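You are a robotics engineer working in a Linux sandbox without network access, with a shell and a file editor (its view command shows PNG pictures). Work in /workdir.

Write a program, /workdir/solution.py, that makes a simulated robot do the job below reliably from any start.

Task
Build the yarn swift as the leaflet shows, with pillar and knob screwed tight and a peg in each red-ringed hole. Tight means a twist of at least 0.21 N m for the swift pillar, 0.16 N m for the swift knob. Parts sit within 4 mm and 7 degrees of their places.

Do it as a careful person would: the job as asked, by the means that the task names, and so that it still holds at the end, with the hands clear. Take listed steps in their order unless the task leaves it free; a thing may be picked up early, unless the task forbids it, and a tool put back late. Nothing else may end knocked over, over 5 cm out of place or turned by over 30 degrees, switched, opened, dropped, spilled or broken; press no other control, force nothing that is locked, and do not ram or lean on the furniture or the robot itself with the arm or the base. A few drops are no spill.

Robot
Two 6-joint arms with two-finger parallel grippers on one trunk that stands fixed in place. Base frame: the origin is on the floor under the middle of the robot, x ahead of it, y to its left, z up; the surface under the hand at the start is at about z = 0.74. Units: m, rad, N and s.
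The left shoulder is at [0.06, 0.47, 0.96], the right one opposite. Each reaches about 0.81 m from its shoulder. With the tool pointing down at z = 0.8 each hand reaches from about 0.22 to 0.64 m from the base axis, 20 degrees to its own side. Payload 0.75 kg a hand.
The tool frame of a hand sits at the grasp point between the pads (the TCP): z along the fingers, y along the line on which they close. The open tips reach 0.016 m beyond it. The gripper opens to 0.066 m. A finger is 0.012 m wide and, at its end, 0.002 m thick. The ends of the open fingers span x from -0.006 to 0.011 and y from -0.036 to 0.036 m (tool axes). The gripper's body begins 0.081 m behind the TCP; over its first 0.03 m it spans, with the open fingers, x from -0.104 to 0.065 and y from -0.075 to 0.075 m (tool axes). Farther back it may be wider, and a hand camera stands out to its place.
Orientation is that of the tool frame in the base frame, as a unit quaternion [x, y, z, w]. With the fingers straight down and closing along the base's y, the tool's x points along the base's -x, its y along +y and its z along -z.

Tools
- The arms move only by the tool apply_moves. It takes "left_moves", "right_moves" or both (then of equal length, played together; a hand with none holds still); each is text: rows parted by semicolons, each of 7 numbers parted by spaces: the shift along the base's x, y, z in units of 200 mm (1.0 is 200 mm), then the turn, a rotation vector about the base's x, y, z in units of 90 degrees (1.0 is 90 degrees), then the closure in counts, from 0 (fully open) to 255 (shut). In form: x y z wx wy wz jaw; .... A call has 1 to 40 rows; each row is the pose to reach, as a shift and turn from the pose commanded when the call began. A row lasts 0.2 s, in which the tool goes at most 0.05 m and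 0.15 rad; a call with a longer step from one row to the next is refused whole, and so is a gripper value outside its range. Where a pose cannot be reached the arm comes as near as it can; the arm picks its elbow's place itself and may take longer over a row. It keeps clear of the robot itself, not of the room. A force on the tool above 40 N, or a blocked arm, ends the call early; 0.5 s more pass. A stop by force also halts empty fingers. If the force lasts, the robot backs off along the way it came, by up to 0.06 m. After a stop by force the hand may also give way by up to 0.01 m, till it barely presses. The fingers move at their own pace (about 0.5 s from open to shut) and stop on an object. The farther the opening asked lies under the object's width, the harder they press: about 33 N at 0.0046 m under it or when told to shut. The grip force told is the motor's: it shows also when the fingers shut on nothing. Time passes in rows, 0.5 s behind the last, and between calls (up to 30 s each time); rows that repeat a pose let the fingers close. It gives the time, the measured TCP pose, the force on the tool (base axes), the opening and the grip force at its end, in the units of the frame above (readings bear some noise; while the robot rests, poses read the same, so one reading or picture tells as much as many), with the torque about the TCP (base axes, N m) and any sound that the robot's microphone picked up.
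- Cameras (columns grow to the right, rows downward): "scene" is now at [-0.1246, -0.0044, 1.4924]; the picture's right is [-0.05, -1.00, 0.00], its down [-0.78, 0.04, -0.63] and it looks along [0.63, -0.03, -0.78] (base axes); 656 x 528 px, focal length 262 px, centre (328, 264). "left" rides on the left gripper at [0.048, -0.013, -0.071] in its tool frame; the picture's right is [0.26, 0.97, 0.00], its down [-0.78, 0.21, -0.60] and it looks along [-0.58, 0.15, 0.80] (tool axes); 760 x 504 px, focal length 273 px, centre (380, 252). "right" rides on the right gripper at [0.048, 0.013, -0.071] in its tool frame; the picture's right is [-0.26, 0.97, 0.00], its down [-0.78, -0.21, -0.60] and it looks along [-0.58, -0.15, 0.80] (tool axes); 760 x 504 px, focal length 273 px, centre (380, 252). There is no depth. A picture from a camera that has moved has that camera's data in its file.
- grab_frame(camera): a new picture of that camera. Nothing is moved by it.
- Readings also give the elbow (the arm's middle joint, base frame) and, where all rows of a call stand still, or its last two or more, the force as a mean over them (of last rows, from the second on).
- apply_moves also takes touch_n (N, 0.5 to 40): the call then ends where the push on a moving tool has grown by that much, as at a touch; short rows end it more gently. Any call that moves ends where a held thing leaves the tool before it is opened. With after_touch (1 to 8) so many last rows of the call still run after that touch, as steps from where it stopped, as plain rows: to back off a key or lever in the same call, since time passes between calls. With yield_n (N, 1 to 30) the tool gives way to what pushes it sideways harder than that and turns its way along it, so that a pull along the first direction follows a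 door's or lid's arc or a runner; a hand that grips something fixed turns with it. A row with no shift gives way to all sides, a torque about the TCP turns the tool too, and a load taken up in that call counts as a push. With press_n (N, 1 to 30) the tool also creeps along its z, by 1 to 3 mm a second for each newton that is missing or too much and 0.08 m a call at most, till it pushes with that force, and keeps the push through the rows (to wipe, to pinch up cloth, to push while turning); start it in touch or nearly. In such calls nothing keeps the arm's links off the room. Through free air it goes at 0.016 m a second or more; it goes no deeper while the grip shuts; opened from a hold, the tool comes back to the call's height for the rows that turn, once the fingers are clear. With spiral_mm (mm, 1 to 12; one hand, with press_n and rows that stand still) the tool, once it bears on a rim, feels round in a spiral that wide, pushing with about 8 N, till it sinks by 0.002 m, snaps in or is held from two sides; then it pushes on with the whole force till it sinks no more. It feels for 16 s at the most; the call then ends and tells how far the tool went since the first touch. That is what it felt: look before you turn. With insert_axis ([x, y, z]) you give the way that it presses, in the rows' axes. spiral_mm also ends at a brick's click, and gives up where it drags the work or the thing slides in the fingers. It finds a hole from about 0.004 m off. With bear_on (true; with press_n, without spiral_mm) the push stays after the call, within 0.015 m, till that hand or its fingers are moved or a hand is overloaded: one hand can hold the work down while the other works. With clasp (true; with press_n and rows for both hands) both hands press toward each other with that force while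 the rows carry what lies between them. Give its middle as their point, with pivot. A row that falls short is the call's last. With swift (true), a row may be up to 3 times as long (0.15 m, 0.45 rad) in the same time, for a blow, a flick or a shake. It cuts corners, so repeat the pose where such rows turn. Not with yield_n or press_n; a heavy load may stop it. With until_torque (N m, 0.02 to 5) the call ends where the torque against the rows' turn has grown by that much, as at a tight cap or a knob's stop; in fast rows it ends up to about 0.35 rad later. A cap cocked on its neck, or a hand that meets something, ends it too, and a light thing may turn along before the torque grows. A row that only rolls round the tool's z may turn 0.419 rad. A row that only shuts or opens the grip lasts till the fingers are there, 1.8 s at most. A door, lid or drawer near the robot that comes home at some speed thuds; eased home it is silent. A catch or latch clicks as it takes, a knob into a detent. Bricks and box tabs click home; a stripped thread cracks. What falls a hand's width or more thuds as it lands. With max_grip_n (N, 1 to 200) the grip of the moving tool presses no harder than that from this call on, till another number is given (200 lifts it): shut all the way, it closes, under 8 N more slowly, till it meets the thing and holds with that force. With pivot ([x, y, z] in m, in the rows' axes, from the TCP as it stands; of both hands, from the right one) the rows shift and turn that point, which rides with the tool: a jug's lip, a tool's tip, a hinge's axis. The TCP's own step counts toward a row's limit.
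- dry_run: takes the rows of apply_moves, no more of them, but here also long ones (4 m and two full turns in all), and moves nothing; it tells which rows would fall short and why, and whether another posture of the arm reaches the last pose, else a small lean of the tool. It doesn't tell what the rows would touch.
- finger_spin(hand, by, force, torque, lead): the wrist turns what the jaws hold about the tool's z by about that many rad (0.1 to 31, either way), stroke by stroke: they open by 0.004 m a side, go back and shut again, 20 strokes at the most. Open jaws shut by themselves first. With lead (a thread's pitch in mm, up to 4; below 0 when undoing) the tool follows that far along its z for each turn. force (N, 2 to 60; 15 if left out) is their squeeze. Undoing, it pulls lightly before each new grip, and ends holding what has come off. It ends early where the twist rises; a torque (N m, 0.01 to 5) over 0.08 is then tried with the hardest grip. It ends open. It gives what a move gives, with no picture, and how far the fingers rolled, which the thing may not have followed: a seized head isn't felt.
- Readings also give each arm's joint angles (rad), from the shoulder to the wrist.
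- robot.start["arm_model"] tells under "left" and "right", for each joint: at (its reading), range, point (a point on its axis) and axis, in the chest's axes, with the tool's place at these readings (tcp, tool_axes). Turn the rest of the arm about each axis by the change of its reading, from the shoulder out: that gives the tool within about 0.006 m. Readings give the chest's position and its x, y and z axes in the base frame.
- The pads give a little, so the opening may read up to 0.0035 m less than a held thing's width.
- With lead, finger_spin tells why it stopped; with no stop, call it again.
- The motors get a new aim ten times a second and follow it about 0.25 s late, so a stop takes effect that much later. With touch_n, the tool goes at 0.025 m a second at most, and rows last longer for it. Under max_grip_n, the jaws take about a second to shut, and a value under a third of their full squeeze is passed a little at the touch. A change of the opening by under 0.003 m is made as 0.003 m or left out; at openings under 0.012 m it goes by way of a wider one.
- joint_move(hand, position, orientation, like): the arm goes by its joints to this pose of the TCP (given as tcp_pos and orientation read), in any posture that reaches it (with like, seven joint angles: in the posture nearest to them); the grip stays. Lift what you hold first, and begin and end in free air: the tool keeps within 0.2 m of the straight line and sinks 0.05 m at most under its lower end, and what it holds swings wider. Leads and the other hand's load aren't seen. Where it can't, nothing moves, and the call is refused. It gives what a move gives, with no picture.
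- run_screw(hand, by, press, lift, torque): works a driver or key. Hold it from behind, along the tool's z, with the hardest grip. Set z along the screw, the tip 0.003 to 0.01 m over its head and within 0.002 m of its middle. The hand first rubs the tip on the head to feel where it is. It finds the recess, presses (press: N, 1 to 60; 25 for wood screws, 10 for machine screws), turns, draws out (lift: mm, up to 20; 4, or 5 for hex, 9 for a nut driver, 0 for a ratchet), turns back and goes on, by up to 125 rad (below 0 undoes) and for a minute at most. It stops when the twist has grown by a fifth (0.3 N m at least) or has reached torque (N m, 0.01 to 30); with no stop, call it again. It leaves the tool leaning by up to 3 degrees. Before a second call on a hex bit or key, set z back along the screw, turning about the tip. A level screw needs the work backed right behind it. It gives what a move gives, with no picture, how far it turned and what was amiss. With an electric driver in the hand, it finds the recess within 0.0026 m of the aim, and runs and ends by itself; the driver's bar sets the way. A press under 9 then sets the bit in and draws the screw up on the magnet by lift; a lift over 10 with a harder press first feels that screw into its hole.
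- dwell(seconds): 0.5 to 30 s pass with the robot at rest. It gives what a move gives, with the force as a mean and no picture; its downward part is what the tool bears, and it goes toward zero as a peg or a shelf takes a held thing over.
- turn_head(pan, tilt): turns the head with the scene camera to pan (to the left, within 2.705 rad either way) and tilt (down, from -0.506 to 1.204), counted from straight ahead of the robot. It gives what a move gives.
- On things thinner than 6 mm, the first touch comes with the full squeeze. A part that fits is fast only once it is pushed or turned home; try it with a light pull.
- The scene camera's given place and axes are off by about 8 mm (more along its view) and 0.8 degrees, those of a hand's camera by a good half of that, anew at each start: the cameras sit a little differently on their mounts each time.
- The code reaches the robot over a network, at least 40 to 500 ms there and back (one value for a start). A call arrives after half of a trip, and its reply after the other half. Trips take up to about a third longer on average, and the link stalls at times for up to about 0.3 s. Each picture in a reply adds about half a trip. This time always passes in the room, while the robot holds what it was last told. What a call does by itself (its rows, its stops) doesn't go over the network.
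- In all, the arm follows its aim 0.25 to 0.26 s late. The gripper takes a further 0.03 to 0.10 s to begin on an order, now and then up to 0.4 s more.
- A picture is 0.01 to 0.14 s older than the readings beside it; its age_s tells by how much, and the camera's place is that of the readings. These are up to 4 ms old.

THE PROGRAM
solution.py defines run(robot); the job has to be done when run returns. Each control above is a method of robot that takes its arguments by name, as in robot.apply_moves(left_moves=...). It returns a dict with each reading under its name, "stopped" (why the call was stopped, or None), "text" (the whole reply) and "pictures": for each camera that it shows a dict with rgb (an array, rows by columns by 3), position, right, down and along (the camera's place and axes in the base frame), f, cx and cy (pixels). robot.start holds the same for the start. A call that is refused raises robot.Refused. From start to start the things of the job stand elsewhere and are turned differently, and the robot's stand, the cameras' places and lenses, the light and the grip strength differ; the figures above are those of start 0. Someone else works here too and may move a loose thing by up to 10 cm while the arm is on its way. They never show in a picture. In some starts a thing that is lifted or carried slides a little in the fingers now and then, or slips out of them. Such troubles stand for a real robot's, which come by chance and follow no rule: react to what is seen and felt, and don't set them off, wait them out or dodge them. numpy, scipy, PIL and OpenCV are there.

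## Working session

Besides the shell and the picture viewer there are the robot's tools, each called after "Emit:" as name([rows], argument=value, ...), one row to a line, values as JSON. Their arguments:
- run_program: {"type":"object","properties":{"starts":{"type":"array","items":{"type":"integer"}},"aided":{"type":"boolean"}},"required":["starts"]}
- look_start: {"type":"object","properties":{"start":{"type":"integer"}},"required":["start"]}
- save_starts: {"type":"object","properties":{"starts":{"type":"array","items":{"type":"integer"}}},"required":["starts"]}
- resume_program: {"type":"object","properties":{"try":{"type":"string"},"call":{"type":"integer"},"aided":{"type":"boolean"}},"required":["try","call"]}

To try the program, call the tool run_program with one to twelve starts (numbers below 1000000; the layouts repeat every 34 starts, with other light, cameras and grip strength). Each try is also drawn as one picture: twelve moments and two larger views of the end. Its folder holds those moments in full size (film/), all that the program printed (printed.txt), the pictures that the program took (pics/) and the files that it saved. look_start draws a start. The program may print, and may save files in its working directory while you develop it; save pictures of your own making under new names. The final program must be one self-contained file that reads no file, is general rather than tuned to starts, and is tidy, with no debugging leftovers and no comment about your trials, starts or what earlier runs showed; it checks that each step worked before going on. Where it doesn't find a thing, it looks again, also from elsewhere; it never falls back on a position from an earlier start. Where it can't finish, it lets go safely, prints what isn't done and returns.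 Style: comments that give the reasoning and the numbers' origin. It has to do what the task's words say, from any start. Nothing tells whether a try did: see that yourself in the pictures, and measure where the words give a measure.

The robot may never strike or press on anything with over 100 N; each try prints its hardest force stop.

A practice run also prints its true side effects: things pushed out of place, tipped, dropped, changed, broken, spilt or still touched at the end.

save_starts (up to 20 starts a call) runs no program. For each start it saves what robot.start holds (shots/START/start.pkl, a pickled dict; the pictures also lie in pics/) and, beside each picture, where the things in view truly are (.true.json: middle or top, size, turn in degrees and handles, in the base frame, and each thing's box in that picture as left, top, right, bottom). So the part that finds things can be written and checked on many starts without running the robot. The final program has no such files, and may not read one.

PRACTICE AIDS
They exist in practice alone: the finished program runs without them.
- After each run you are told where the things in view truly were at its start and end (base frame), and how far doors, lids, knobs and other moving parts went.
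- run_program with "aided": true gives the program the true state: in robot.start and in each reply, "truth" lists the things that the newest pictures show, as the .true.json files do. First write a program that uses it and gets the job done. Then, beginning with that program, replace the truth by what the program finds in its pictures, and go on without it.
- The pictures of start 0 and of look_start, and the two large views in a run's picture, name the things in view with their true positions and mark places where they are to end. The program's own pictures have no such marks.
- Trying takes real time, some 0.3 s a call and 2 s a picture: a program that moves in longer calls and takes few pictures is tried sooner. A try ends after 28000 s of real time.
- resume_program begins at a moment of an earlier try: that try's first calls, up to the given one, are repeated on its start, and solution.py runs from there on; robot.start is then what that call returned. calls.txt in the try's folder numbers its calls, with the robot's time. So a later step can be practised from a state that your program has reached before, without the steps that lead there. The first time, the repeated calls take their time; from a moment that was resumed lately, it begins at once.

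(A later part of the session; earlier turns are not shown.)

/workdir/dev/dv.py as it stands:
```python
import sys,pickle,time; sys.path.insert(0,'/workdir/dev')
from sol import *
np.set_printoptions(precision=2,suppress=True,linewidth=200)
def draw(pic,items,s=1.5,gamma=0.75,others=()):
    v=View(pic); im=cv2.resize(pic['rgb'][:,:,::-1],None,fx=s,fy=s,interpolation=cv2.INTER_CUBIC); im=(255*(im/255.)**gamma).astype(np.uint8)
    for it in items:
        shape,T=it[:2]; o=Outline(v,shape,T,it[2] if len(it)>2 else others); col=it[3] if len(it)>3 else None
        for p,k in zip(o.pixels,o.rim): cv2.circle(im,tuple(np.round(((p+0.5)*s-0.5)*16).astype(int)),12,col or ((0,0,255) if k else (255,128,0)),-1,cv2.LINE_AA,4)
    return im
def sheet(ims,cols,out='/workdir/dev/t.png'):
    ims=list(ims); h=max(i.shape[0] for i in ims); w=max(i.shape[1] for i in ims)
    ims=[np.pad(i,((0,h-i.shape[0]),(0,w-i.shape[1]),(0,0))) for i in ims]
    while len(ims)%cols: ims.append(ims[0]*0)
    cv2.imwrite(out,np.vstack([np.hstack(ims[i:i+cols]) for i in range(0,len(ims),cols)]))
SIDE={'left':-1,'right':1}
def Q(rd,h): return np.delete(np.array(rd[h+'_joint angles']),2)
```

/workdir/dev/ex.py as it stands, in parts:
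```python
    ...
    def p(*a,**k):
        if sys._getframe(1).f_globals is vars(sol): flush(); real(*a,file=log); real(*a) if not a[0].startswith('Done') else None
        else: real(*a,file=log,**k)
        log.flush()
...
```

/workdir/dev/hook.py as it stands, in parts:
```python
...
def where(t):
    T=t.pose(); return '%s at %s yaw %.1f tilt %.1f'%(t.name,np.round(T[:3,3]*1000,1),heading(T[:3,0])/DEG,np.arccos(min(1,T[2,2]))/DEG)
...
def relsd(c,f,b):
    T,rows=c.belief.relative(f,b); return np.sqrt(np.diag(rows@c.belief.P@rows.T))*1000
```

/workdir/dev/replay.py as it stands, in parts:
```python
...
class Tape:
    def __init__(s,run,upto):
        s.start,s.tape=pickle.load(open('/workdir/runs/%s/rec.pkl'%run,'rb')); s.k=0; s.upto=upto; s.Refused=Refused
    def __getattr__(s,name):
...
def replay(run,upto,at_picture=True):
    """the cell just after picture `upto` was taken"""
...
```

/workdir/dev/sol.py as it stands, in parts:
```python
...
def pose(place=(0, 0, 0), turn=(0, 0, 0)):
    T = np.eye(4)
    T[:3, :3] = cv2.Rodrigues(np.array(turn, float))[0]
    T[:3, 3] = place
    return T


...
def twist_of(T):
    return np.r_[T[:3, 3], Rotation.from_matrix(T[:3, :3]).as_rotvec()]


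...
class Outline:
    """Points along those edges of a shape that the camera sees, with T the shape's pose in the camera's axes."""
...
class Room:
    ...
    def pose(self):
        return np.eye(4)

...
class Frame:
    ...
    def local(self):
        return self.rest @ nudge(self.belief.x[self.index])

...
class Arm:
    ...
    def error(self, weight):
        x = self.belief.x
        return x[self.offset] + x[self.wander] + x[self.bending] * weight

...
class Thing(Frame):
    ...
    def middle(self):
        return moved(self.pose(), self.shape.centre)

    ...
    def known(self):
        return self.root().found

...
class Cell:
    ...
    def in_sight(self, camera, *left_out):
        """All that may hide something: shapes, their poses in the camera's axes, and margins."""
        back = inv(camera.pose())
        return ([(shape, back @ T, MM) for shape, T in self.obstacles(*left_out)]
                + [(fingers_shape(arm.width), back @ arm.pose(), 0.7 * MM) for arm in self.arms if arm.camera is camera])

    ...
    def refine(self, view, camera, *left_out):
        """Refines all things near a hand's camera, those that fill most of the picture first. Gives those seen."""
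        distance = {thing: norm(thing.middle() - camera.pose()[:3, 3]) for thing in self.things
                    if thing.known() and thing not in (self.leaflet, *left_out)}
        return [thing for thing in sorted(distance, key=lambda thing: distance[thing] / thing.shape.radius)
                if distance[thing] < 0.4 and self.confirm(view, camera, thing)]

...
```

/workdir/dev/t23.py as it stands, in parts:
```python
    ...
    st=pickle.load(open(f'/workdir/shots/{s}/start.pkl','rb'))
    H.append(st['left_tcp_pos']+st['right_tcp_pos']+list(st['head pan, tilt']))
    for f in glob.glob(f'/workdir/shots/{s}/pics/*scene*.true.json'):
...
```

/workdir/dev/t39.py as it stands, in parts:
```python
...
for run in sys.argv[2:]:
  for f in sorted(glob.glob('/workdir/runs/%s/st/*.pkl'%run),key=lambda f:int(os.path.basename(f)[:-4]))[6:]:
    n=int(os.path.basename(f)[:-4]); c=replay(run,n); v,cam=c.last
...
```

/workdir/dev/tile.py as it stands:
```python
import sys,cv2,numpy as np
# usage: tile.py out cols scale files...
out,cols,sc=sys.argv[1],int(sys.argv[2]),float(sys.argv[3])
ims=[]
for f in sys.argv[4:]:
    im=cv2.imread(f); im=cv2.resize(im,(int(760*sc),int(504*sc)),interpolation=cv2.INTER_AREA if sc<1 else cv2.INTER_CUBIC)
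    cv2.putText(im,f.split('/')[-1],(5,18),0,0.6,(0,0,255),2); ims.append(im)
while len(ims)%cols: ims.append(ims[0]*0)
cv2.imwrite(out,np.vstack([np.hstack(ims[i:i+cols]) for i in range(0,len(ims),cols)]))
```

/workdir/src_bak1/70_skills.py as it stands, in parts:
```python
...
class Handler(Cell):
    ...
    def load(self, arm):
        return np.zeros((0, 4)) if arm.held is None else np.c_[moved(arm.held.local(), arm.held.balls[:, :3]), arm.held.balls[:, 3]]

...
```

```bash
cd /workdir; for s in 54 42; do echo "=== $s"; grep -n -B7 "^Trouble" runs/034_start$s/log.txt | cut -c1-230 | head -50; grep "stroke 0\|tighten" runs/034_start$s/log.txt; done
```

```text
=== 54
187-   look 527 r lower 93/98/92 z1.1 d1.2 | upper 97/96/94 z0.5 d0.2 | foot 98/97/98 z0.7 d0.2 | cross 97/93/97 z0.6 d0.2 | knob 78/68/84 z2.1 d1.1
188-   arms at 42.5
189-== checkpoint 527 t=827
190-Done: the arms set to their angle.
191-   look 530 H leaflet 100/98/84 z0.1 d0.1 | foot 89/88/76 z0.4 d0.4 | block 93/81/98 z0.1 d0.1
192->> clasp #530 t=831 left peg 4 grip(lean 55 at [-5.  0. 55.])
193-   look 534 l block 98/69/98 z2.5 d3.9 | **p4 67/64/81 z5.0 d2.5 | p3 95/79/76 z1.9 d1.3 | p2 98/61/92 z0.3 d0.2 | **p1 100/45/95 z0.8 d0.2 | **p4 72/72/85 z6.6 d3.8
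194:Trouble: the left camera does not show the peg 4 where it should be.
195->> free_hands #534 t=838 
196-   look 539 H leaflet 100/98/84 z0.1 d0.1 | foot 91/88/76 z0.3 d0.3 | block 95/86/99 z0.1 d0.1
197->> find #539 t=846 peg 4
198-   look 542 l block 99/97/99 z2.4 d2.6 | p4 97/94/95 z0.8 d0.4 | p3 90/86/91 z0.5 d0.2 | p2 92/89/89 z0.6 d0.2 | p1 100/98/93 z0.5 d0.2
199->> clasp #542 t=850 left peg 4 grip(lean 55 at [-5.  0. 55.])
200-   look 546 l **block 63/15/99 z3.5 d5.6 | **p4 66/65/87 z5.6 d7.0 | **p3 66/60/86 z5.7 d9.1 | **p2 52/41/94 z2.6 d4.2 | **p1 69/38/97 z0.5 d0.6 | **p4 80/85/81 z7.5 d9.3 | p4 77/81/81 z3.8 d9.5
201-   look 548 l block 98/65/92 z1.1 d0.8 | **p4 33/47/66 z6.0 d3.4 | p3 90/81/68 z1.6 d2.4 | p2 93/55/91 z0.3 d0.2 | **p1 100/41/97 z0.9 d0.3 | **p4 41/52/66 z3.4 d3.6
202:Trouble: the left camera does not show the peg 4 where it should be.
203->> free_hands #548 t=861 
204-   look 554 H leaflet 100/98/83 z0.1 d0.0 | foot 93/91/77 z0.2 d0.2 | block 98/91/98 z0.9 d1.4
205->> find #554 t=871 peg 4
206-   look 557 l block 98/97/99 z2.0 d2.9 | **p4 65/23/92 z2.7 d2.0 | p3 91/87/93 z0.5 d0.2 | p2 94/91/89 z0.4 d0.2 | p1 100/98/94 z0.6 d0.2 | p4 80/75/89 z0.8 d4.1
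207->> clasp #557 t=875 left peg 4 grip(lean 40 at [-3.  0. 56.])
208-   look 561 l block 98/96/92 z3.5 d3.0 | **p4 33/47/53 z3.4 d1.9 | p3 93/95/92 z1.7 d0.4 | p2 88/87/98 z0.4 d0.1 | p1 97/81/99 z1.0 d0.4 | **p4 74/65/82 z8.9 d5.7
209:Trouble: the left camera does not show the peg 4 where it should be.
--
216-   look 583 r foot 100/99/93 z1.0 d1.3 | lower 94/99/94 z1.7 d1.3 | upper 96/97/95 z0.7 d0.1 | cross 93/92/98 z0.0 d0.0 | pillar 79/69/70 z0.5 d0.2 | knob 73/65/87 z1.3 d0.4
217->> find #583 t=917 peg block
218-   look 588 l block 99/98/99 z1.2 d4.5 | p4 70/62/88 z3.6 d2.3 | p3 93/89/91 z2.5 d0.7 | p2 95/91/90 z1.5 d0.4 | p1 100/97/66 z0.3 d0.1
219->> find #588 t=924 peg 4
220-   look 591 l block 100/99/99 z1.1 d1.5 | p4 85/63/90 z1.2 d0.7 | p3 91/86/93 z1.3 d0.4 | p2 93/90/91 z0.6 d0.2 | p1 100/98/91 z0.7 d0.2
221->> clasp #591 t=928 left peg 4 grip(lean 55 at [-5.  0. 55.])
222-   look 595 l block 95/78/93 z1.3 d2.1 | **p4 33/39/61 z5.6 d2.9 | p3 89/91/85 z0.6 d0.3 | p2 93/84/88 z1.0 d0.4 | p1 95/75/87 z1.5 d0.6 | **p4 23/26/64 z2.0 d9.2
223:Trouble: the left camera does not show the peg 4 where it should be.
224->> free_hands #595 t=935 
225-   look 600 H leaflet 100/98/84 z0.2 d0.2 | foot 94/92/77 z0.2 d0.4 | block 95/86/98 z0.5 d1.7
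226->> find #600 t=944 peg 4
227-   look 603 l block 100/98/99 z1.0 d1.0 | p4 89/70/91 z0.8 d0.5 | p3 93/89/91 z0.9 d0.3 | p2 95/92/91 z0.5 d0.2 | p1 100/98/93 z0.5 d0.2
228->> clasp #603 t=947 left peg 4 grip(lean 55 at [-5.  0. 55.])
229-   look 607 l block 100/76/86 z0.8 d1.0 | **p4 55/58/66 z3.4 d0.9 | p3 88/88/90 z0.5 d0.2 | p2 90/79/91 z0.4 d0.1 | p1 100/75/98 z0.8 d0.3 | **p4 54/56/69 z3.0 d0.7
230:Trouble: the left camera does not show the peg 4 where it should be.
231->> free_hands #607 t=954 
232-   look 612 H leaflet 100/98/84 z0.2 d0.2 | foot 94/92/77 z0.2 d0.3 | block 95/86/98 z0.3 d0.7
233->> find #612 t=963 peg 4
234-   look 615 l block 100/98/99 z0.9 d0.9 | p4 87/67/89 z0.8 d0.4 | p3 95/92/89 z0.7 d0.2 | p2 94/91/87 z0.4 d0.1 | p1 100/98/93 z0.5 d0.2
235->> clasp #615 t=967 left peg 4 grip(lean 55 at [-5.  0. 55.])
236-   look 619 l block 100/77/85 z0.7 d0.5 | **p4 76/79/70 z7.4 d2.8 | p3 86/89/90 z0.5 d0.2 | p2 92/79/94 z0.5 d0.2 | p1 100/75/95 z0.9 d0.3 | **p4 72/75/74 z7.6 d2.8
237:Trouble: the left camera does not show the peg 4 where it should be.
238->> free_hands #619 t=974 
239-   look 624 H leaflet 100/98/84 z0.2 d0.1 | foot 94/92/78 z0.2 d0.3 | block 97/91/99 z0.2 d0.4
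240->> find #624 t=983 peg 4
241-   look 627 l block 100/98/99 z0.7 d0.5 | p4 86/64/89 z0.6 d0.4 | p3 92/88/93 z0.7 d0.2 | p2 94/90/94 z0.4 d0.2 | p1 100/98/93 z0.5 d0.2
   stroke 0.28 14 8 6 12 9 12 11 4 13 8 16 33
   tighten True 34 40 46
   stroke 0.19 10 9 12 7 8 8 10 10 9 6 8 12 10 8 13 23
   tighten True 4 22 33 35
=== 42
87-   look 222 l foot 97/95/99 z1.7 d1.7 | cross 98/97/98 z3.3 d1.4 | lower 93/89/95 z0.7 d0.5 | upper 94/88/91 z0.3 d0.1 | pillar 94/91/84 z1.7 d0.5 | ring 99/97/97 z2.0 d1.0
88-   inserted [('ring', np.float64(0.7))]
89-== checkpoint 222 t=288
90-Done: the ring put on.
91-   look 225 H leaflet 100/98/85 z0.4 d0.6 | foot 100/99/98 z0.6 d0.4 | lower 86/85/85 z0.1 d0.1 | upper 92/89/81 z0.1 d0.1 | block 100/97/99 z0.4 d0.4 | knob 100/94/99 z0.1 d0.2
92->> clasp #225 t=291 left lower arm grip(lean 40 at [-40.   0.  20.])
93-   look 228 l **lower 0/10/30 z1.8 d2.7 | upper 94/88/81 z1.1 d1.2 | **lower 66/9/96 z4.7 d23.7
94:Trouble: the left camera does not show the lower arm where it should be.
--
217->> clasp #549 t=722 left peg 2 grip(lean 25 at [-1.  0. 57.])
218-   look 554 l block 100/90/99 z0.3 d0.3 | p2 91/85/98 z1.5 d0.8 | p3 100/87/98 z1.2 d0.4
219-   look 556 l block 100/80/100 z0.5 d0.3 | p2 88/80/83 z1.1 d0.4 | p3 94/55/93 z0.7 d0.2
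220-   shut 14.6 miss [0.6 0.5 1.  1.  0.9 2.1]
221-   look 560 l **block 90/0/95 z1.1 d0.8 | **p3 17/5/99 z0.9 d1.4 | p2 93/88/80 z1.3 d1.1
222->> insert #560 t=735 left seat(lower arm [244.  52. 824.])
223-   !! call 562 joint_move stopped (left hand): the held thing left the tool; the commanded pose is now the measured one {'heard': 'thud', 'stopped (left hand)': 'the held thing left the tool; the commanded pose is now the meas
224:Trouble: the left arm did not get there: stopped (left hand): the held thing left the tool; the commanded pose is now the measured one.
--
249-   look 658 r 
250-   look 661 r 
251-   look 665 l 
252-   look 669 r 
253-   look 672 r **?p2 27/34/59 z0.7 d4.2
254-   look 675 r 
255-   look 678 r 
256:Trouble: the peg 2 is nowhere to be seen.
--
273-   look 726 l upper 97/94/92 z0.6 d0.3 | lower 98/97/97 z0.4 d0.1 | cross 70/91/69 z0.3 d0.1 | **pillar 0/86/48 z0.7 d0.2 | knob 75/63/88 z0.8 d0.2 | p3 90/87/85 z0.1 d0.1
274-   lined up #728 [-0.1 -0.  -0.6  0.5  0.9 -4.6]
275-   sunk #731 8.3 F [1.3, 2.2, 10.3]
276-   sunk #733 -1.6 F [0.6, -0.1, 2.3]
277-   look 734 l upper 90/86/90 z2.9 d0.6 | lower 100/97/95 z0.8 d0.2 | foot 94/93/100 z0.0 d0.0 | cross 92/88/100 z0.7 d0.2 | block 98/94/99 z0.5 d0.5 | pillar 88/82/69 z1.2 d0.5 | knob 74/57/89 z1.0 d0.3 | p3 84/91/88 z1.0 d1.1
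278-   look 738 l upper 99/99/99 z2.7 d1.0 | lower 100/99/98 z0.6 d0.1 | cross 93/88/96 z0.3 d0.1 | p3 98/95/96 z0.9 d0.7 | knob 82/68/91 z0.6 d0.2
279-   inserted [('p3', np.float64(0.6))]
280:Trouble: no hand can take the peg 2 where it has to go.
--
308-   look 841 l upper 100/96/98 z0.8 d0.8 | foot 99/94/99 z0.8 d0.4 | **p4 90/7/99 z0.9 d0.2
309-   look 846 l upper 97/96/95 z0.9 d1.6 | lower 100/98/97 z0.4 d0.0 | foot 95/97/96 z1.0 d0.5 | cross 98/96/94 z0.3 d0.1 | p3 98/98/95 z0.8 d0.4 | pillar 82/77/75 z0.3 d0.1 | p1 100/97/98 z0.2 d0.1 | knob 92/88/87 z0.3 d0.1
310-   look 852 r upper 96/95/94 z0.4 d0.1 | lower 91/92/87 z1.7 d0.7 | foot 99/99/89 z1.8 d0.5 | cross 98/96/99 z1.4 d0.4 | p3 90/94/97 z1.4 d0.4 | **pillar 0/80/42 z1.6 d0.4 | **p1 100/21/96 z0.6 d0.2 | knob 63/57/82 z1.1 d0.3
311-   look 856 r 
312-   look 860 l block 100/90/99 z0.5 d0.7 | **p3 91/27/87 z0.3 d0.2
313-   look 864 r **?p2 29/34/58 z0.7 d4.4
314-   look 868 l 
315:Trouble: the peg 2 is nowhere to be seen.
--
331-   look 921 l lower 100/94/97 z0.3 d0.2 | foot 99/98/99 z0.9 d0.6 | cross 92/94/96 z1.0 d0.4 | block 100/99/99 z0.5 d0.4
332-   look 925 r 
333-   look 929 l block 99/96/99 z0.2 d0.2
334-   look 933 r 
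335-   look 937 l 
   stroke 0.14 11 10 10 8 7 7 11 12 11 8 20
   tighten True 36 42
   stroke 0.27 8 9 10 4 7 12 12 7 10 9 9 9 13 6 8 9 -7 31
   tighten True 29 37
```

```bash
cd /workdir/runs; python3 ../dev/tile.py /workdir/dev/t.png 2 1.0 034_start36/ov/523.jpg 034_start36/ov/669.jpg 034_start54/ov/534.jpg 034_start54/ov/607.jpg
```

```text
(no output)
```

View /workdir/dev/t.png

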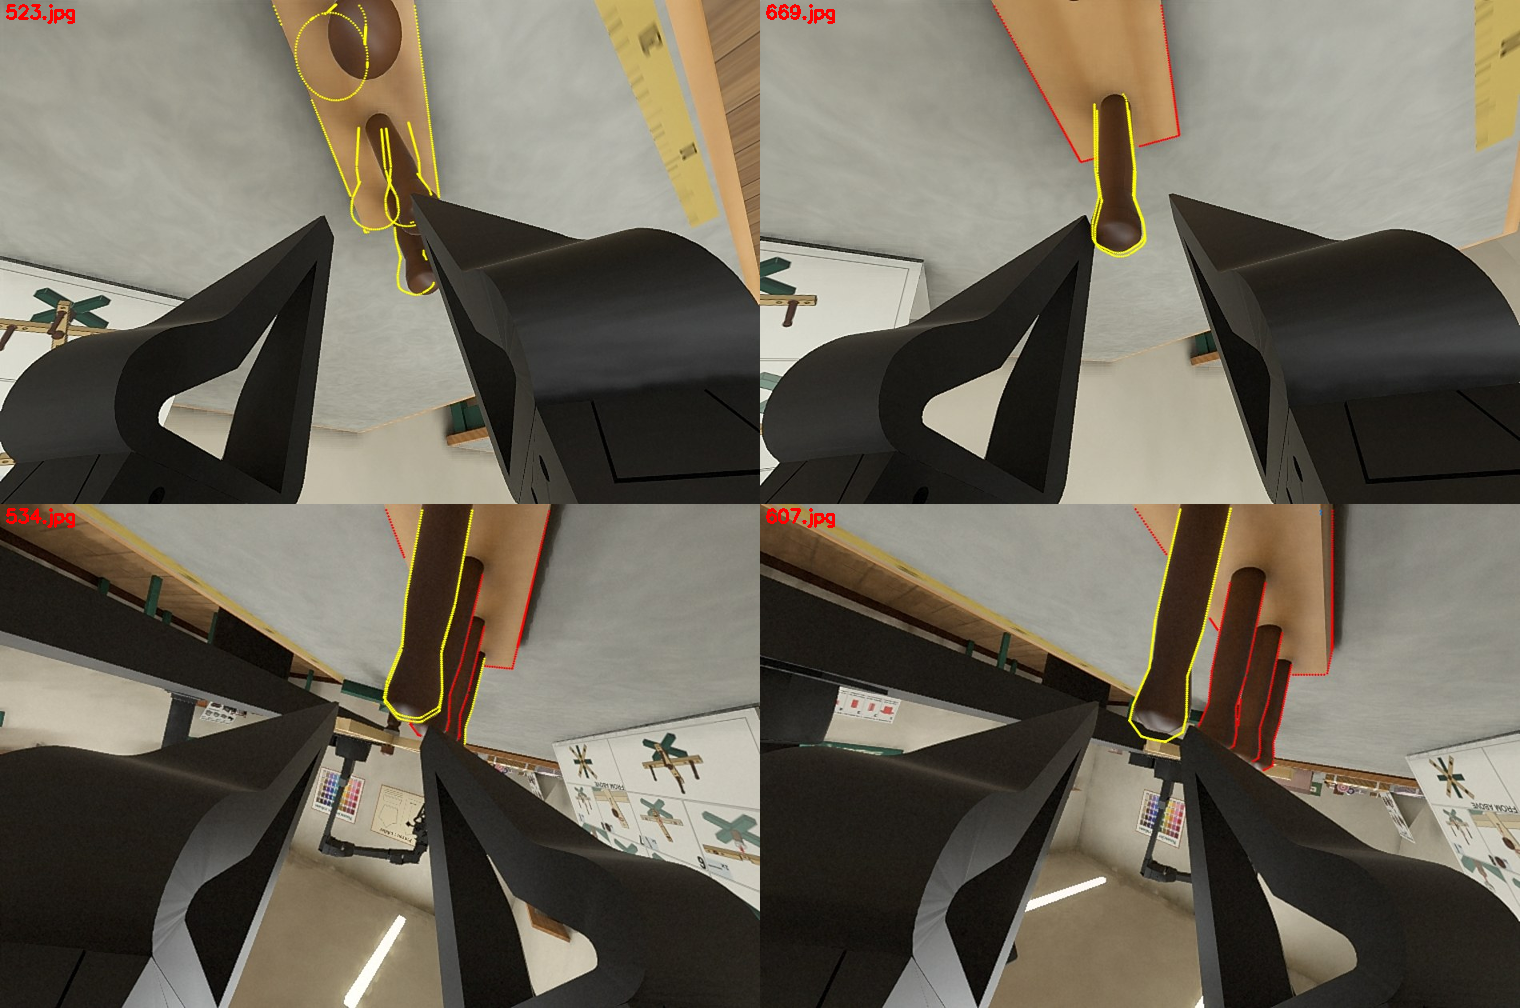

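```bash
cd /workdir/dev; export OMP_NUM_THREADS=1; cat > t42.py <<'EOF'
# joint errors picture by picture, with the wander let loose
from replay import *
import glob
for run in sys.argv[1:]:
  out=[]; st,log=pickle.load(open('/workdir/runs/%s/rec.pkl'%run,'rb'))
  for f in sorted(glob.glob('/workdir/runs/%s/st/*.pkl'%run),key=lambda f:int(os.path.basename(f)[:-4])):
    n=int(os.path.basename(f)[:-4]); c=replay(run,n); v,cam=c.last; c._seen=[]
    if cam is c.head: continue
    arm=cam.parent; e0=arm.error(arm.weight).copy()
    def cov():
        R=np.zeros((6,len(c.belief.x))); R[:,arm.offset]=R[:,arm.wander]=np.eye(6); R[:,arm.bending]=np.diag(arm.weight); return R@c.belief.P@R.T
    s0=cov()
    c.belief.P[arm.wander,arm.wander]+=np.eye(6)*0.015**2
    seen=c.refine(v,cam); seen+=c.refine(v,cam,*seen)
    if not [t for t in seen if t.parent not in c.arms]: continue
    # last direction of each joint
    d=np.zeros(6); q=arm.reading
    for name,kw,o in log[:n][::-1]:
        if 'left_tcp_pos' in o:
            dq=q-Q(o,arm.name); d=np.where((d==0)&(abs(dq)>0.006),np.sign(dq),d)
            if d.all(): break
    out.append(dict(n=n,arm=arm.name,q=q,w=arm.weight,e0=e0,e=arm.error(arm.weight),s0=s0,s=cov(),d=d,lead=arm.command-arm.reading,seen=[SHORT(t) for t in seen],held=arm.held is not None))
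  pickle.dump(out,open('/tmp/je_%s.pkl'%run,'wb'))
EOF
(python3 t42.py 034_start36 034_start40 033_start0 >/dev/null) & (python3 t42.py 034_start54 034_start42 033_start4 > /dev/null); wait
cat > t43.py <<'EOF'
from dv import *
np.set_printoptions(formatter={'float':lambda x:'%5.0f'%x},linewidth=250)
for r in pickle.load(open('/tmp/je_%s.pkl'%sys.argv[1],'rb')):
    if r['arm']==sys.argv[2]: print('%4d'%r['n'],'q',r['q']*100,'w',r['w'][1:5]*100,'e',r['e']*1000,'de',(r['e']-r['e0'])*1000,'sd',np.sqrt(np.diag(r['s']))*1000,' '.join(r['seen'])[:20])
EOF
python3 t43.py 034_start36 right | sed 's/  */ /g' | column -t | cut -c1-250
```

```text
bash: column: command not found
Traceback (most recent call last):
  File "/workdir/dev/t43.py", line 4, in <module>
    if r['arm']==sys.argv[2]: print('%4d'%r['n'],'q',r['q']*100,'w',r['w'][1:5]*100,'e',r['e']*1000,'de',(r['e']-r['e0'])*1000,'sd',np.sqrt(np.diag(r['s']))*1000,' '.join(r['seen'])[:20])
                              ~~~~~^^^^^^^^^^^^^^^^^^^^^^^^^^^^^^^^^^^^^^^^^^^^^^^^^^^^^^^^^^^^^^^^^^^^^^^^^^^^^^^^^^^^^^^^^^^^^^^^^^^^^^^^^^^^^^^^^^^^^^^^^^^^^^^^^^^^^^^^^^^^^^^^^^^^^^^^
BrokenPipeError: [Errno 32] Broken pipe
```

```bash
cd /workdir/dev; cat > t43.py <<'EOF'
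from dv import *
f=lambda a,w=4:''.join('%*d'%(w,round(x)) for x in a)
for r in pickle.load(open('/tmp/je_%s.pkl'%sys.argv[1],'rb')):
    if r['arm']==sys.argv[2] and r['n']>=int((sys.argv[3:]+['0'])[0]): print('%3d'%r['n'],'q',f(r['q'][:5]*100),' w',f(r['w'][1:5]*100,5),' e',f(r['e']*1000),' de',f((r['e']-r['e0'])*1000,3),' d',''.join('-0+'[int(x)+1] for x in r['d']),'H'*r['held'])
EOF
python3 t43.py 034_start36 right | awk 'NR%2==0 || $1>515'; echo; python3 t43.py 034_start54 left
```

```text
 11 q    8   7 207 -39  92  w   377  288   23    4  e    8 -18  28 -16   0  25  de -12  3  4 -4-10 -7  d -+--++ 
 17 q   26   7 208 -39  94  w   373  285   23    2  e   18  -1   7 -15   6  30  de  -2  1  1  2 -1 -2  d ++--++ 
 35 q  -21  50 173   1  93  w   475  258   -1   -2  e    9  -1   6 -19   5  36  de  -2 -1  3 -4 -4 -1  d --+++- 
 41 q  -21  50 173   2  91  w   521  284   -1   -4  e   12   3  -2 -21   9  35  de   2  0  0 -3  2  2  d ---+++ H
 46 q   66  62 156   1  94  w   566  295    1   -1  e   13   3  -1 -16   7  35  de   0 -1  1  0 -1  1  d +++--- H
 61 q   66  58 155   0 100  w   516  282    0    1  e   11   2   2 -13   5  33  de  -1 -1  2  2 -3 -1  d +---+- 
110 q  122  99  92 -14  82  w   659  348    9   35  e   13   5  -6 -16   7  36  de   1  2 -3 -2  2  4  d -++--+ 
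117 q   48  68 136  30 144  w   542  275  -25  -32  e   11   1   1 -14   6  32  de   0 -3  3  1 -2 -1  d -++++- H
128 q   48  75 138  30 133  w   542  261  -23  -31  e   11   4  -2 -12   8  31  de   0  0  0  1  0 -1  d -+++-- H
140 q   60  46 165   2 104  w   489  283   -1    0  e   11   3   0 -14   6  31  de   0  0  1  0 -1  0  d +++-++ 
167 q   60  50 168   2  94  w   488  271   -1    1  e   12   4  -2 -14   7  32  de   1  0 -1  0  0  0  d ++++-+ 
202 q   61  50 170   1  93  w   484  268   -1    1  e   11   5  -4 -14   9  31  de   0  1 -3  0  2  0  d ++++-+ 
230 q   72  84 113   1  85  w   621  331    0   28  e   10   5  -4 -14   8  32  de   0  1 -3  0  1  0  d ++---+ 
237 q   71  85 112   1  82  w   631  338    0   31  e   10   3  -1 -14   7  32  de   0  0  0  0  1  0  d +---++ H
242 q   54  23 195  27  65  w   443  301  -12   25  e   11   3  -2 -16   8  34  de   0  0 -2 -2  1  2  d -+++-- H
256 q   53  21 193  28  69  w   439  307  -13   25  e   11   1   1 -13   5  31  de  -1 -1  2  1 -3 -1  d ----++ 
263 q   14  47 189   2  77  w   440  233   -1    1  e   11   4  -1 -16   7  34  de   0  0 -1 -1  0  1  d ++++-+ 
270 q   60  46 142   3 126  w   563  339   -3   -3  e    9   6  -4 -12   9  31  de  -1  3 -3  3  2 -1  d ++++-- H
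285 q   60  55 152   2 106  w   563  315   -2   -2  e   11   2   2 -15  -1  36  de   0 -1  4 -1 -8  3  d +++--- H
294 q   -5  46 178   2  92  w   464  258   -1   -1  e   10   4   0 -15   6  31  de  -1  0  1 -1 -1 -2  d ++---+ 
303 q   68  39 158   1 120  w   531  327    2   -4  e   12   5  -3 -16   8  35  de   2  1 -1 -1  1  3  d ++---- H
317 q   68  47 165   2 102  w   534  307    1    0  e   12   2   3 -13   2  35  de   1 -2  5  1 -5  3  d +++--+ H
348 q  121  88 102  -4  90  w   637  341    3   29  e   10   1  -2  -6   8  26  de  -1 -3 -1  8  1 -6  d +++--+ 
354 q  121  90 102  -5  88  w   646  343    3   30  e   12   2  -4 -15   7  36  de   0  0 -2 -2  0  4  d +--++- H
359 q   58  21 197  11  60  w   440  306   -5   32  e   11   5  -3 -14   7  31  de   0  1 -2  0  1 -1  d -+++-- H
370 q   58  12 191  10  74  w   433  327   -5   32  e   11   3   0 -15   6  32  de   0 -1  3 -1 -1  0  d ----++ 
390 q   61  40 167   1 104  w   481  290    0    2  e   10   4  -3 -14   8  31  de   0  1 -1  0  1 -1  d +-+--+ 
417 q   61  41 168   1 103  w   480  289   -1    2  e    9   4  -3 -12   8  31  de  -1  1 -1  2  0 -1  d ++++-+ 
450 q   61  40 170   1 104  w   472  284   -1    0  e    9   8  -9 -14  12  26  de  -1  4 -7  0  4 -6  d --++++ 
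511 q   61  30 166   1 119  w   465  306   -1    0  e   12  10 -12 -16  11  32  de   1  7-10 -2  3  0  d ---+++ 
516 q   33   4 182  36 117  w   405  328  -27    8  e   12   4  -1 -14   4  31  de   2  0  1  0 -3 -1  d ++++-- 
523 q  102 102  57   0 138  w   661  345    0   15  e   -7   2  -2 -19   6  30  de -17 -1  0 -5 -1 -1  d ++---+ 
540 q  102 101  59   0 136  w   660  345    0   15  e   -6   2  -1 -21   9  30  de -17 -1  1 -7  1 -1  d ++---+ 
557 q  102 103  59   1 136  w   660  343   -1   14  e    6   6 -11  -7  16  30  de  -5  3-10  7  9 -2  d ++---+ 
566 q   57  -5 218  10  68  w   357  307   -5   28  e    1   3   1  -5   6  12  de   2  4  1 -5  7 12  d ++++-+ 
581 q  103 102  61   0 136  w   659  343    0   14  e    5   2  -1  -7   8  32  de  -2 -2  0  0  1 15  d ++---+ 
583 q  102 104  65   0 128  w   661  342    0   15  e    6   3  -2 -10   8  29  de   2  3 -5 -3  3  2  d -++--- 
589 q  102 103  59  -1 134  w   668  349    1   16  e    4   0  -1  -6   2  29  de  -1  0 -3  3 -4  0  d ----+- H
593 q   68 -17 222   0  90  w   322  312    0   17  e    5   1   2 -12   7  29  de  -1  1 -1 -3  2  0  d --+--- H
595 q   67 -12 227   0  78  w   322  297    0   19  e    6   1   3 -12   7  31  de   0  1 -2  0  2  0  d -+++-+ H
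602 q   68  -7 232  -2  67  w   321  278    1   19  e    5   4  -8  -8  24  27  de  -1  4-12  4 18 -3  d +++--+ H
606 q   68 -20 222  -1  90  w   316  317    1   20  e    7  -4   9 -14   1  33  de   2 -4  6 -3 -7  3  d +--++- 
610 q  103  75 112   0 111  w   602  328    0   14  e    7   2  -3 -11  12  33  de   1  3 -6  0  5  3  d ++-++- 
612 q  103  79 114   0 103  w   605  325    0   16  e    7   1   0 -11   9  34  de   1  1  0  0  0  3  d ++++-- 
616 q  103  75 113   0 108  w   609  333    0   16  e    7  -1   1 -12   6  36  de   1 -2  1 -1 -3  4  d +--++- H
619 q   35  15 182  -2  97  w   439  324    2   18  e    5   2   2 -13   6  30  de  -1  1  1 -3 -2 -2  d -++--+ H
621 q   35  19 187  -2  87  w   442  312    1   19  e    6   4  -1 -15   9  30  de   0  1 -1 -1  1 -1  d -+++-+ H
631 q   35  23 191  -3  78  w   440  299    1   19  e    6   2  -2 -16  12  30  de   0  0 -2 -2  4 -1  d -++--+ H
635 q   35  14 182  -2  98  w   435  324    1   18  e    5   2   1 -13   8  32  de  -1  0  1  1  0  1  d ---++- 
640 q  117  84 100 -37 152  w   590  301   30  -19  e    8   1   1 -12   6  34  de   1 -1  1  1 -3  2  d +++--+ 
642 q  117  87 104 -37 144  w   590  295   30  -19  e    7   3  -3 -13   8  33  de   0  2 -3  0  1  0  d +++--+ 
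646 q  117  84 102 -37 149  w   595  302   31  -19  e    7   5  -7 -13  11  33  de   0  3 -5 -1  4  1  d +---+- H
649 q   57  39 157   5  75  w   533  346   -3   38  e    5   6  -6  -9  11  27  de  -2  4 -5  4  3 -5  d --++-- H
651 q   58  41 159   0  67  w   537  344    0   41  e    6   4  -3 -11   9  29  de  -1  1 -2  2  1 -2  d +++--+ H
661 q   58  45 163  -4  60  w   536  332    2   40  e    8  -1   2 -13   5  30  de   1 -4  4 -1 -3  0  d +++--+ H
665 q   58  37 155  -3  76  w   529  350    2   39  e    7   4  -1 -12   5  30  de   0  2  1  1 -3 -1  d +---++ 
669 q  103 100  70  -2 103  w   675  362    2   35  e    7   3  -2 -13   5  33  de   1  2 -1  0 -3  1  d ++-+-+ 
684 q  103 100  70  -2 103  w   675  362    1   35  e    6   2  -1 -14   5  33  de   1  0 -1 -2 -2  1  d ++---+ 
686 q  102 102  74  -2  95  w   677  361    2   37  e    6   1   0 -13   5  32  de   0  0  0  0  0  0  d -++--+ 
692 q  102 100  70  -2 100  w   685  369    2   39  e    6   2  -1 -13   5  32  de   0  1  0 -1 -1  0  d ----+- H
694 q   79  18 187  27  72  w   455  331  -14   31  e    6   5  -4 -12  10  31  de   0  3 -4  1  4 -1  d --++-- H
696 q   80  18 195  27  58  w   447  322  -11   36  e    7   4  -3 -13   9  31  de   0  1 -1 -1  1  0  d +-++-+ H
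705 q   78  24 196  35  52  w   452  307  -12   33  e    7   4  -3 -15  10  31  de   0  0 -1 -2  2  1  d -+++-- H
709 q   78  14 186  28  70  w   449  337  -14   34  e    8   4  -1 -15   6  32  de   2  1  1 -2 -3  2  d ----++ 
715 q   33   2 183  35 116  w   402  329  -27    9  e    8   2   0 -16   7  33  de   2 -2  2 -3 -1  2  d ++++-- 
719 q   60  39 153  -8  82  w   531  345    5   34  e    5   3  -2 -11   6  29  de  -1  1 -1  3 -2 -2  d ++---+ 
721 q   60  42 156 -10  73  w   534  340    5   37  e    4   3  -1 -11   7  29  de  -1  0  0  2  0 -2  d +++--+ 
727 q   60  38 151  -4  80  w   535  351    3   38  e    6   1   1 -13   7  31  de   0 -2  2  0  0  0  d +--++- 

  8 q   77   5 206   9  70  w   394  312   -4   28  e  -39  44 -62  79  71  11  de -39 44-62 79 71 11  d ++++-+ 
 22 q   33  16 194   5  67  w   434  317   -2   32  e  -25  49 -72  84  80  15  de  16  9-16  3 11 14  d ++++-+ 
 25 q   77  83  81 -15 113  w   649  361   12   31  e  -23  24 -52  70  68  28  de   1 -4-14 -1  2-18  d ++--++ 
 35 q   44  72 107  -3  99  w   621  354    2   31  e  -23  18 -34  74  56  27  de   1  7-10  5 -3 -7  d ++-+-+ 
 60 q   93  54 165  -7  93  w   497  272    4    2  e  -30   5 -13  70  53  21  de  -5 -8  9  1 -5-11  d ++---- 
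 62 q   93  61 164  -7  85  w   503  261    3    4  e  -29   2  -9  73  52  21  de  -4 -5  6  7 -2-11  d ++---- 
 67 q   93  55 164  -7  90  w   552  300    8    4  e  -23  -3   0  69  46  36  de   3 -4  8 -1 -5  9  d +---+- H
 70 q  100  99  84  -7 131  w   696  353    4    2  e  -27   0 -10  76  51  28  de  -1  0 -3  4  1 -1  d ++---+ H
 75 q   96  87 100   4 116  w   620  325   -3   10  e  -32  -1  -9  86  52  22  de  -5 -2 -2 13  4 -7  d ----++ 
258 q   45 105  82  -2  89  w   667  349    1   33  e  -29   2  -3  80  47  25  de   0  2 -2  2  4  0  d ++++-+ 
266 q  109  71 110 -12  98  w   621  354    8   30  e  -31  -9   8  78  45  23  de  -2 -8  9  1 -1 -2  d +-+--+ H
268 q  108  71 115 -12  89  w   620  353    8   34  e  -30  -8   6  79  45  22  de   0 -2  4  3 -3 -4  d +-+--+ H
289 q  108  77 120 -12  78  w   621  341    7   34  e  -28 -11  13  77  41  26  de   0 -5  9  1 -5  0  d -+--+- H
293 q  108  69 113 -11  93  w   615  353    7   33  e  -29  -9   9  77  43  27  de  -1 -2  3  1 -3  0  d ---++- 
534 q   -8  90 110  68 174  w   557  257  -49  -47  e  -26  -2   5  66  44  26  de   4  4 -2 -9  1 -2  d ++-+-- 
542 q   29   3 195 -18  80  w   411  335   11   31  e  -31   0   3  74  41  29  de  -2  5 -5  1 -1 -1  d +++--+ 
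546 q   -8  91 110  68 174  w   558  257  -49  -47  e  -23  16  -5  53  51  45  de   6 21-13-16  9 15  d ++-+-- 
548 q   -7  94 111  65 166  w   559  253  -47  -46  e  -22 -12  14  53  38  16  de   6 -8  5-13 -3-15  d +++--- 
557 q   29   3 193 -19  82  w   412  338   11   31  e  -31  -1   4  73  41  35  de  -3  3 -3  0 -2  4  d +++--+ 
561 q    6  88 100  31 178  w   569  272  -25  -43  e  -27 -10  23  60  40  23  de   2 -5 15-10 -5 -8  d -+-+-- 
576 q  107  51 141   2  92  w   554  337   -1   27  e  -24  -8   6  73  49  33  de -24 -2 15 73 49 32  d ++-+-+ 
588 q   31  16 194   5  67  w   435  316   -2   32  e  -22   0  -2  71  54  27  de   2  5 -6 -4  6  0  d ++++-+ 
591 q   30   4 195 -19  80  w   411  333   11   30  e  -23  -5   6  71  47  30  de  -1  0  1 -2 -4  2  d --+-++ 
595 q   -3  98  93  57 189  w   573  262  -43  -50  e  -22  -2   7  64  50  31  de  -1  5 -1  0  0 -8  d ++-+++ 
603 q   29   2 195 -19  80  w   407  336   11   31  e  -21   2  -2  69  50  38  de   0  1  1 -1 -1  1  d +++--+ 
607 q   -3 100  91  57 189  w   574  262  -42  -50  e  -21   1   0  64  51  37  de   0  2  0 -1  0  0  d ++-+++ 
615 q   29   2 195 -18  80  w   408  337   11   31  e  -21   2  -2  69  50  36  de  -1  0  1 -1 -1 -1  d +++--+ 
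619 q   -3  99  92  56 189  w   574  262  -42  -50  e  -20   2  -1  64  51  36  de   1  1 -1 -1  1 -1  d ++-+-- 
627 q   29   2 195 -19  81  w   408  336   11   30  e  -20   1  -1  69  49  38  de   0 -2  2 -1 -2  1  d +++--+ 
631 q   -3  99  92  57 189  w   573  261  -42  -50  e  -20   1   1  65  50  36  de   0  0  2  0 -1 -1  d ++-+++ 
646 q  107  51 141   2  92  w   555  336   -1   26  e  -24  -5   3  73  49  31  de -24 -1 17 73 49 32  d ++-+-+ 
658 q   31  16 194   6  67  w   435  317   -3   32  e  -21   2  -3  70  50  29  de   3  5 -5 -3  2  1  d ++++-+ 
661 q   30   4 195 -20  80  w   411  333   11   30  e  -24  -3   3  72  48  30  de  -2  1  0 -1 -1  0  d --+-++ 
665 q   -3  99  92  57 189  w   574  262  -43  -49  e  -21  -1   5  63  50  33  de   0  3  0 -2  1 -6  d ++-+++ 
```

```bash
cd /workdir/dev; export OMP_NUM_THREADS=1; cat > t44.py <<'EOF'
from replay import *
ims=[]
for a in sys.argv[1:]:
    run,n=a.split(':'); c=replay(run,int(n)); v,cam=c.last; arm=cam.parent
    def pic():
        near=[t for t in c.things if t.known() and t is not c.leaflet and norm(t.middle()-cam.pose()[:3,3])<0.4]; it=[]
        for t in near:
            T=inv(cam.pose())@t.pose()
            try: Outline(v,t.shape,T,[]); it.append((t.shape,T,c.in_sight(cam,t)))
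            except Exception: pass
        return draw(c.robot.pic,it,1.3)[:450,200:800]
    ims.append(pic()); print('RES sd block',relsd(c,c.block,cam),[ (np.round(twist_of(inv(s.place)@p.local())*1000)) for p,s in zip(c.pegs,c.sockets) if p.parent is c.block])
    c.belief.P[arm.wander,arm.wander]+=np.eye(6)*0.015**2
    c._seen=[]; c.refine(v,cam); print('RES',[(SHORT(t),round(m.support,2),np.round(m.fixed,2),round(m.surprise,1),round(d,1)) for t,m,ok,d,g in c._seen])
    ims.append(pic())
sheet(ims,4)
EOF
python3 t44.py 034_start36:523 034_start36:669 034_start54:534 034_start54:607 | grep RES | sed 's/np.float64//g;s/array//g'
```

```text
RES sd block [1.27 1.36 1.19 3.56 4.13 3.46] [([-0.,  0.,  1.,  0.,  0., -0.]), ([-0.,  0.,  1., -1.,  1.,  0.]), ([ 0.,  0.,  1., -2.,  1., -0.]), ([ 0.,  0.,  1.,  1.,  0., -0.])]
RES [('block', (0.9), ([0.44, 0.99]), (0.3), (2.5)), ('p3', (1.0), ([0.98, 0.99]), (1.2), (11.6)), ('p2', (0.16), ([0.19, 0.15]), (1.0), (0.7)), ('p1', (0.65), ([0.85, 0.44]), (2.2), (1.7))]
RES sd block [1.22 1.31 1.11 3.5  4.05 3.83] [([-0.,  0.,  1., -0.,  0., -0.])]
RES [('block', (0.98), ([0.9, 1. ]), (0.2), (1.2)), ('p1', (0.77), ([0.65, 0.8 ]), (6.3), (1.5))]
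RES sd block [1.57 2.1  1.6  5.91 6.17 5.04] [([  0.,  -0.,   0.,   2., -11.,   0.]), ([-0., -0.,  0., -0., -3., -0.]), ([ 0., -0.,  0.,  1., -1., -0.]), ([ 0., -0., -0.,  6.,  3.,  0.])]
RES [('block', (0.98), ([0.7, 1. ]), (0.8), (3.7)), ('p4', (0.87), ([0.91, 0.94]), (5.7), (3.4)), ('p4', (0.96), ([0.95, 0.98]), (1.9), (2.4)), ('p3', (0.98), ([0.8 , 0.97]), (1.7), (1.4)), ('p2', (0.98), ([0.62, 0.97]), (0.5), (0.2)), ('p1', (1.0), ([0.46, 0.99]), (1.0), (0.3))]
RES sd block [1.28 1.54 1.32 5.28 5.04 4.11] [([-0., -0.,  0.,  3., -8.,  0.]), ([-0., -0.,  0.,  2., -5.,  0.]), ([ 0., -0.,  1., -0., -4., -0.]), ([ -0.,  -2.,   4., -38.,  -4.,  15.])]
RES [('block', (0.99), ([0.77, 0.99]), (0.1), (1.1)), ('p4', (0.95), ([0.95, 0.96]), (7.1), (3.4)), ('p4', (0.91), ([0.94, 0.93]), (2.1), (3.6)), ('p3', (0.82), ([0.88, 0.84]), (1.0), (0.6)), ('p2', (0.88), ([0.79, 0.9 ]), (0.5), (0.2)), ('p1', (1.0), ([0.76, 0.99]), (0.8), (0.3))]
```

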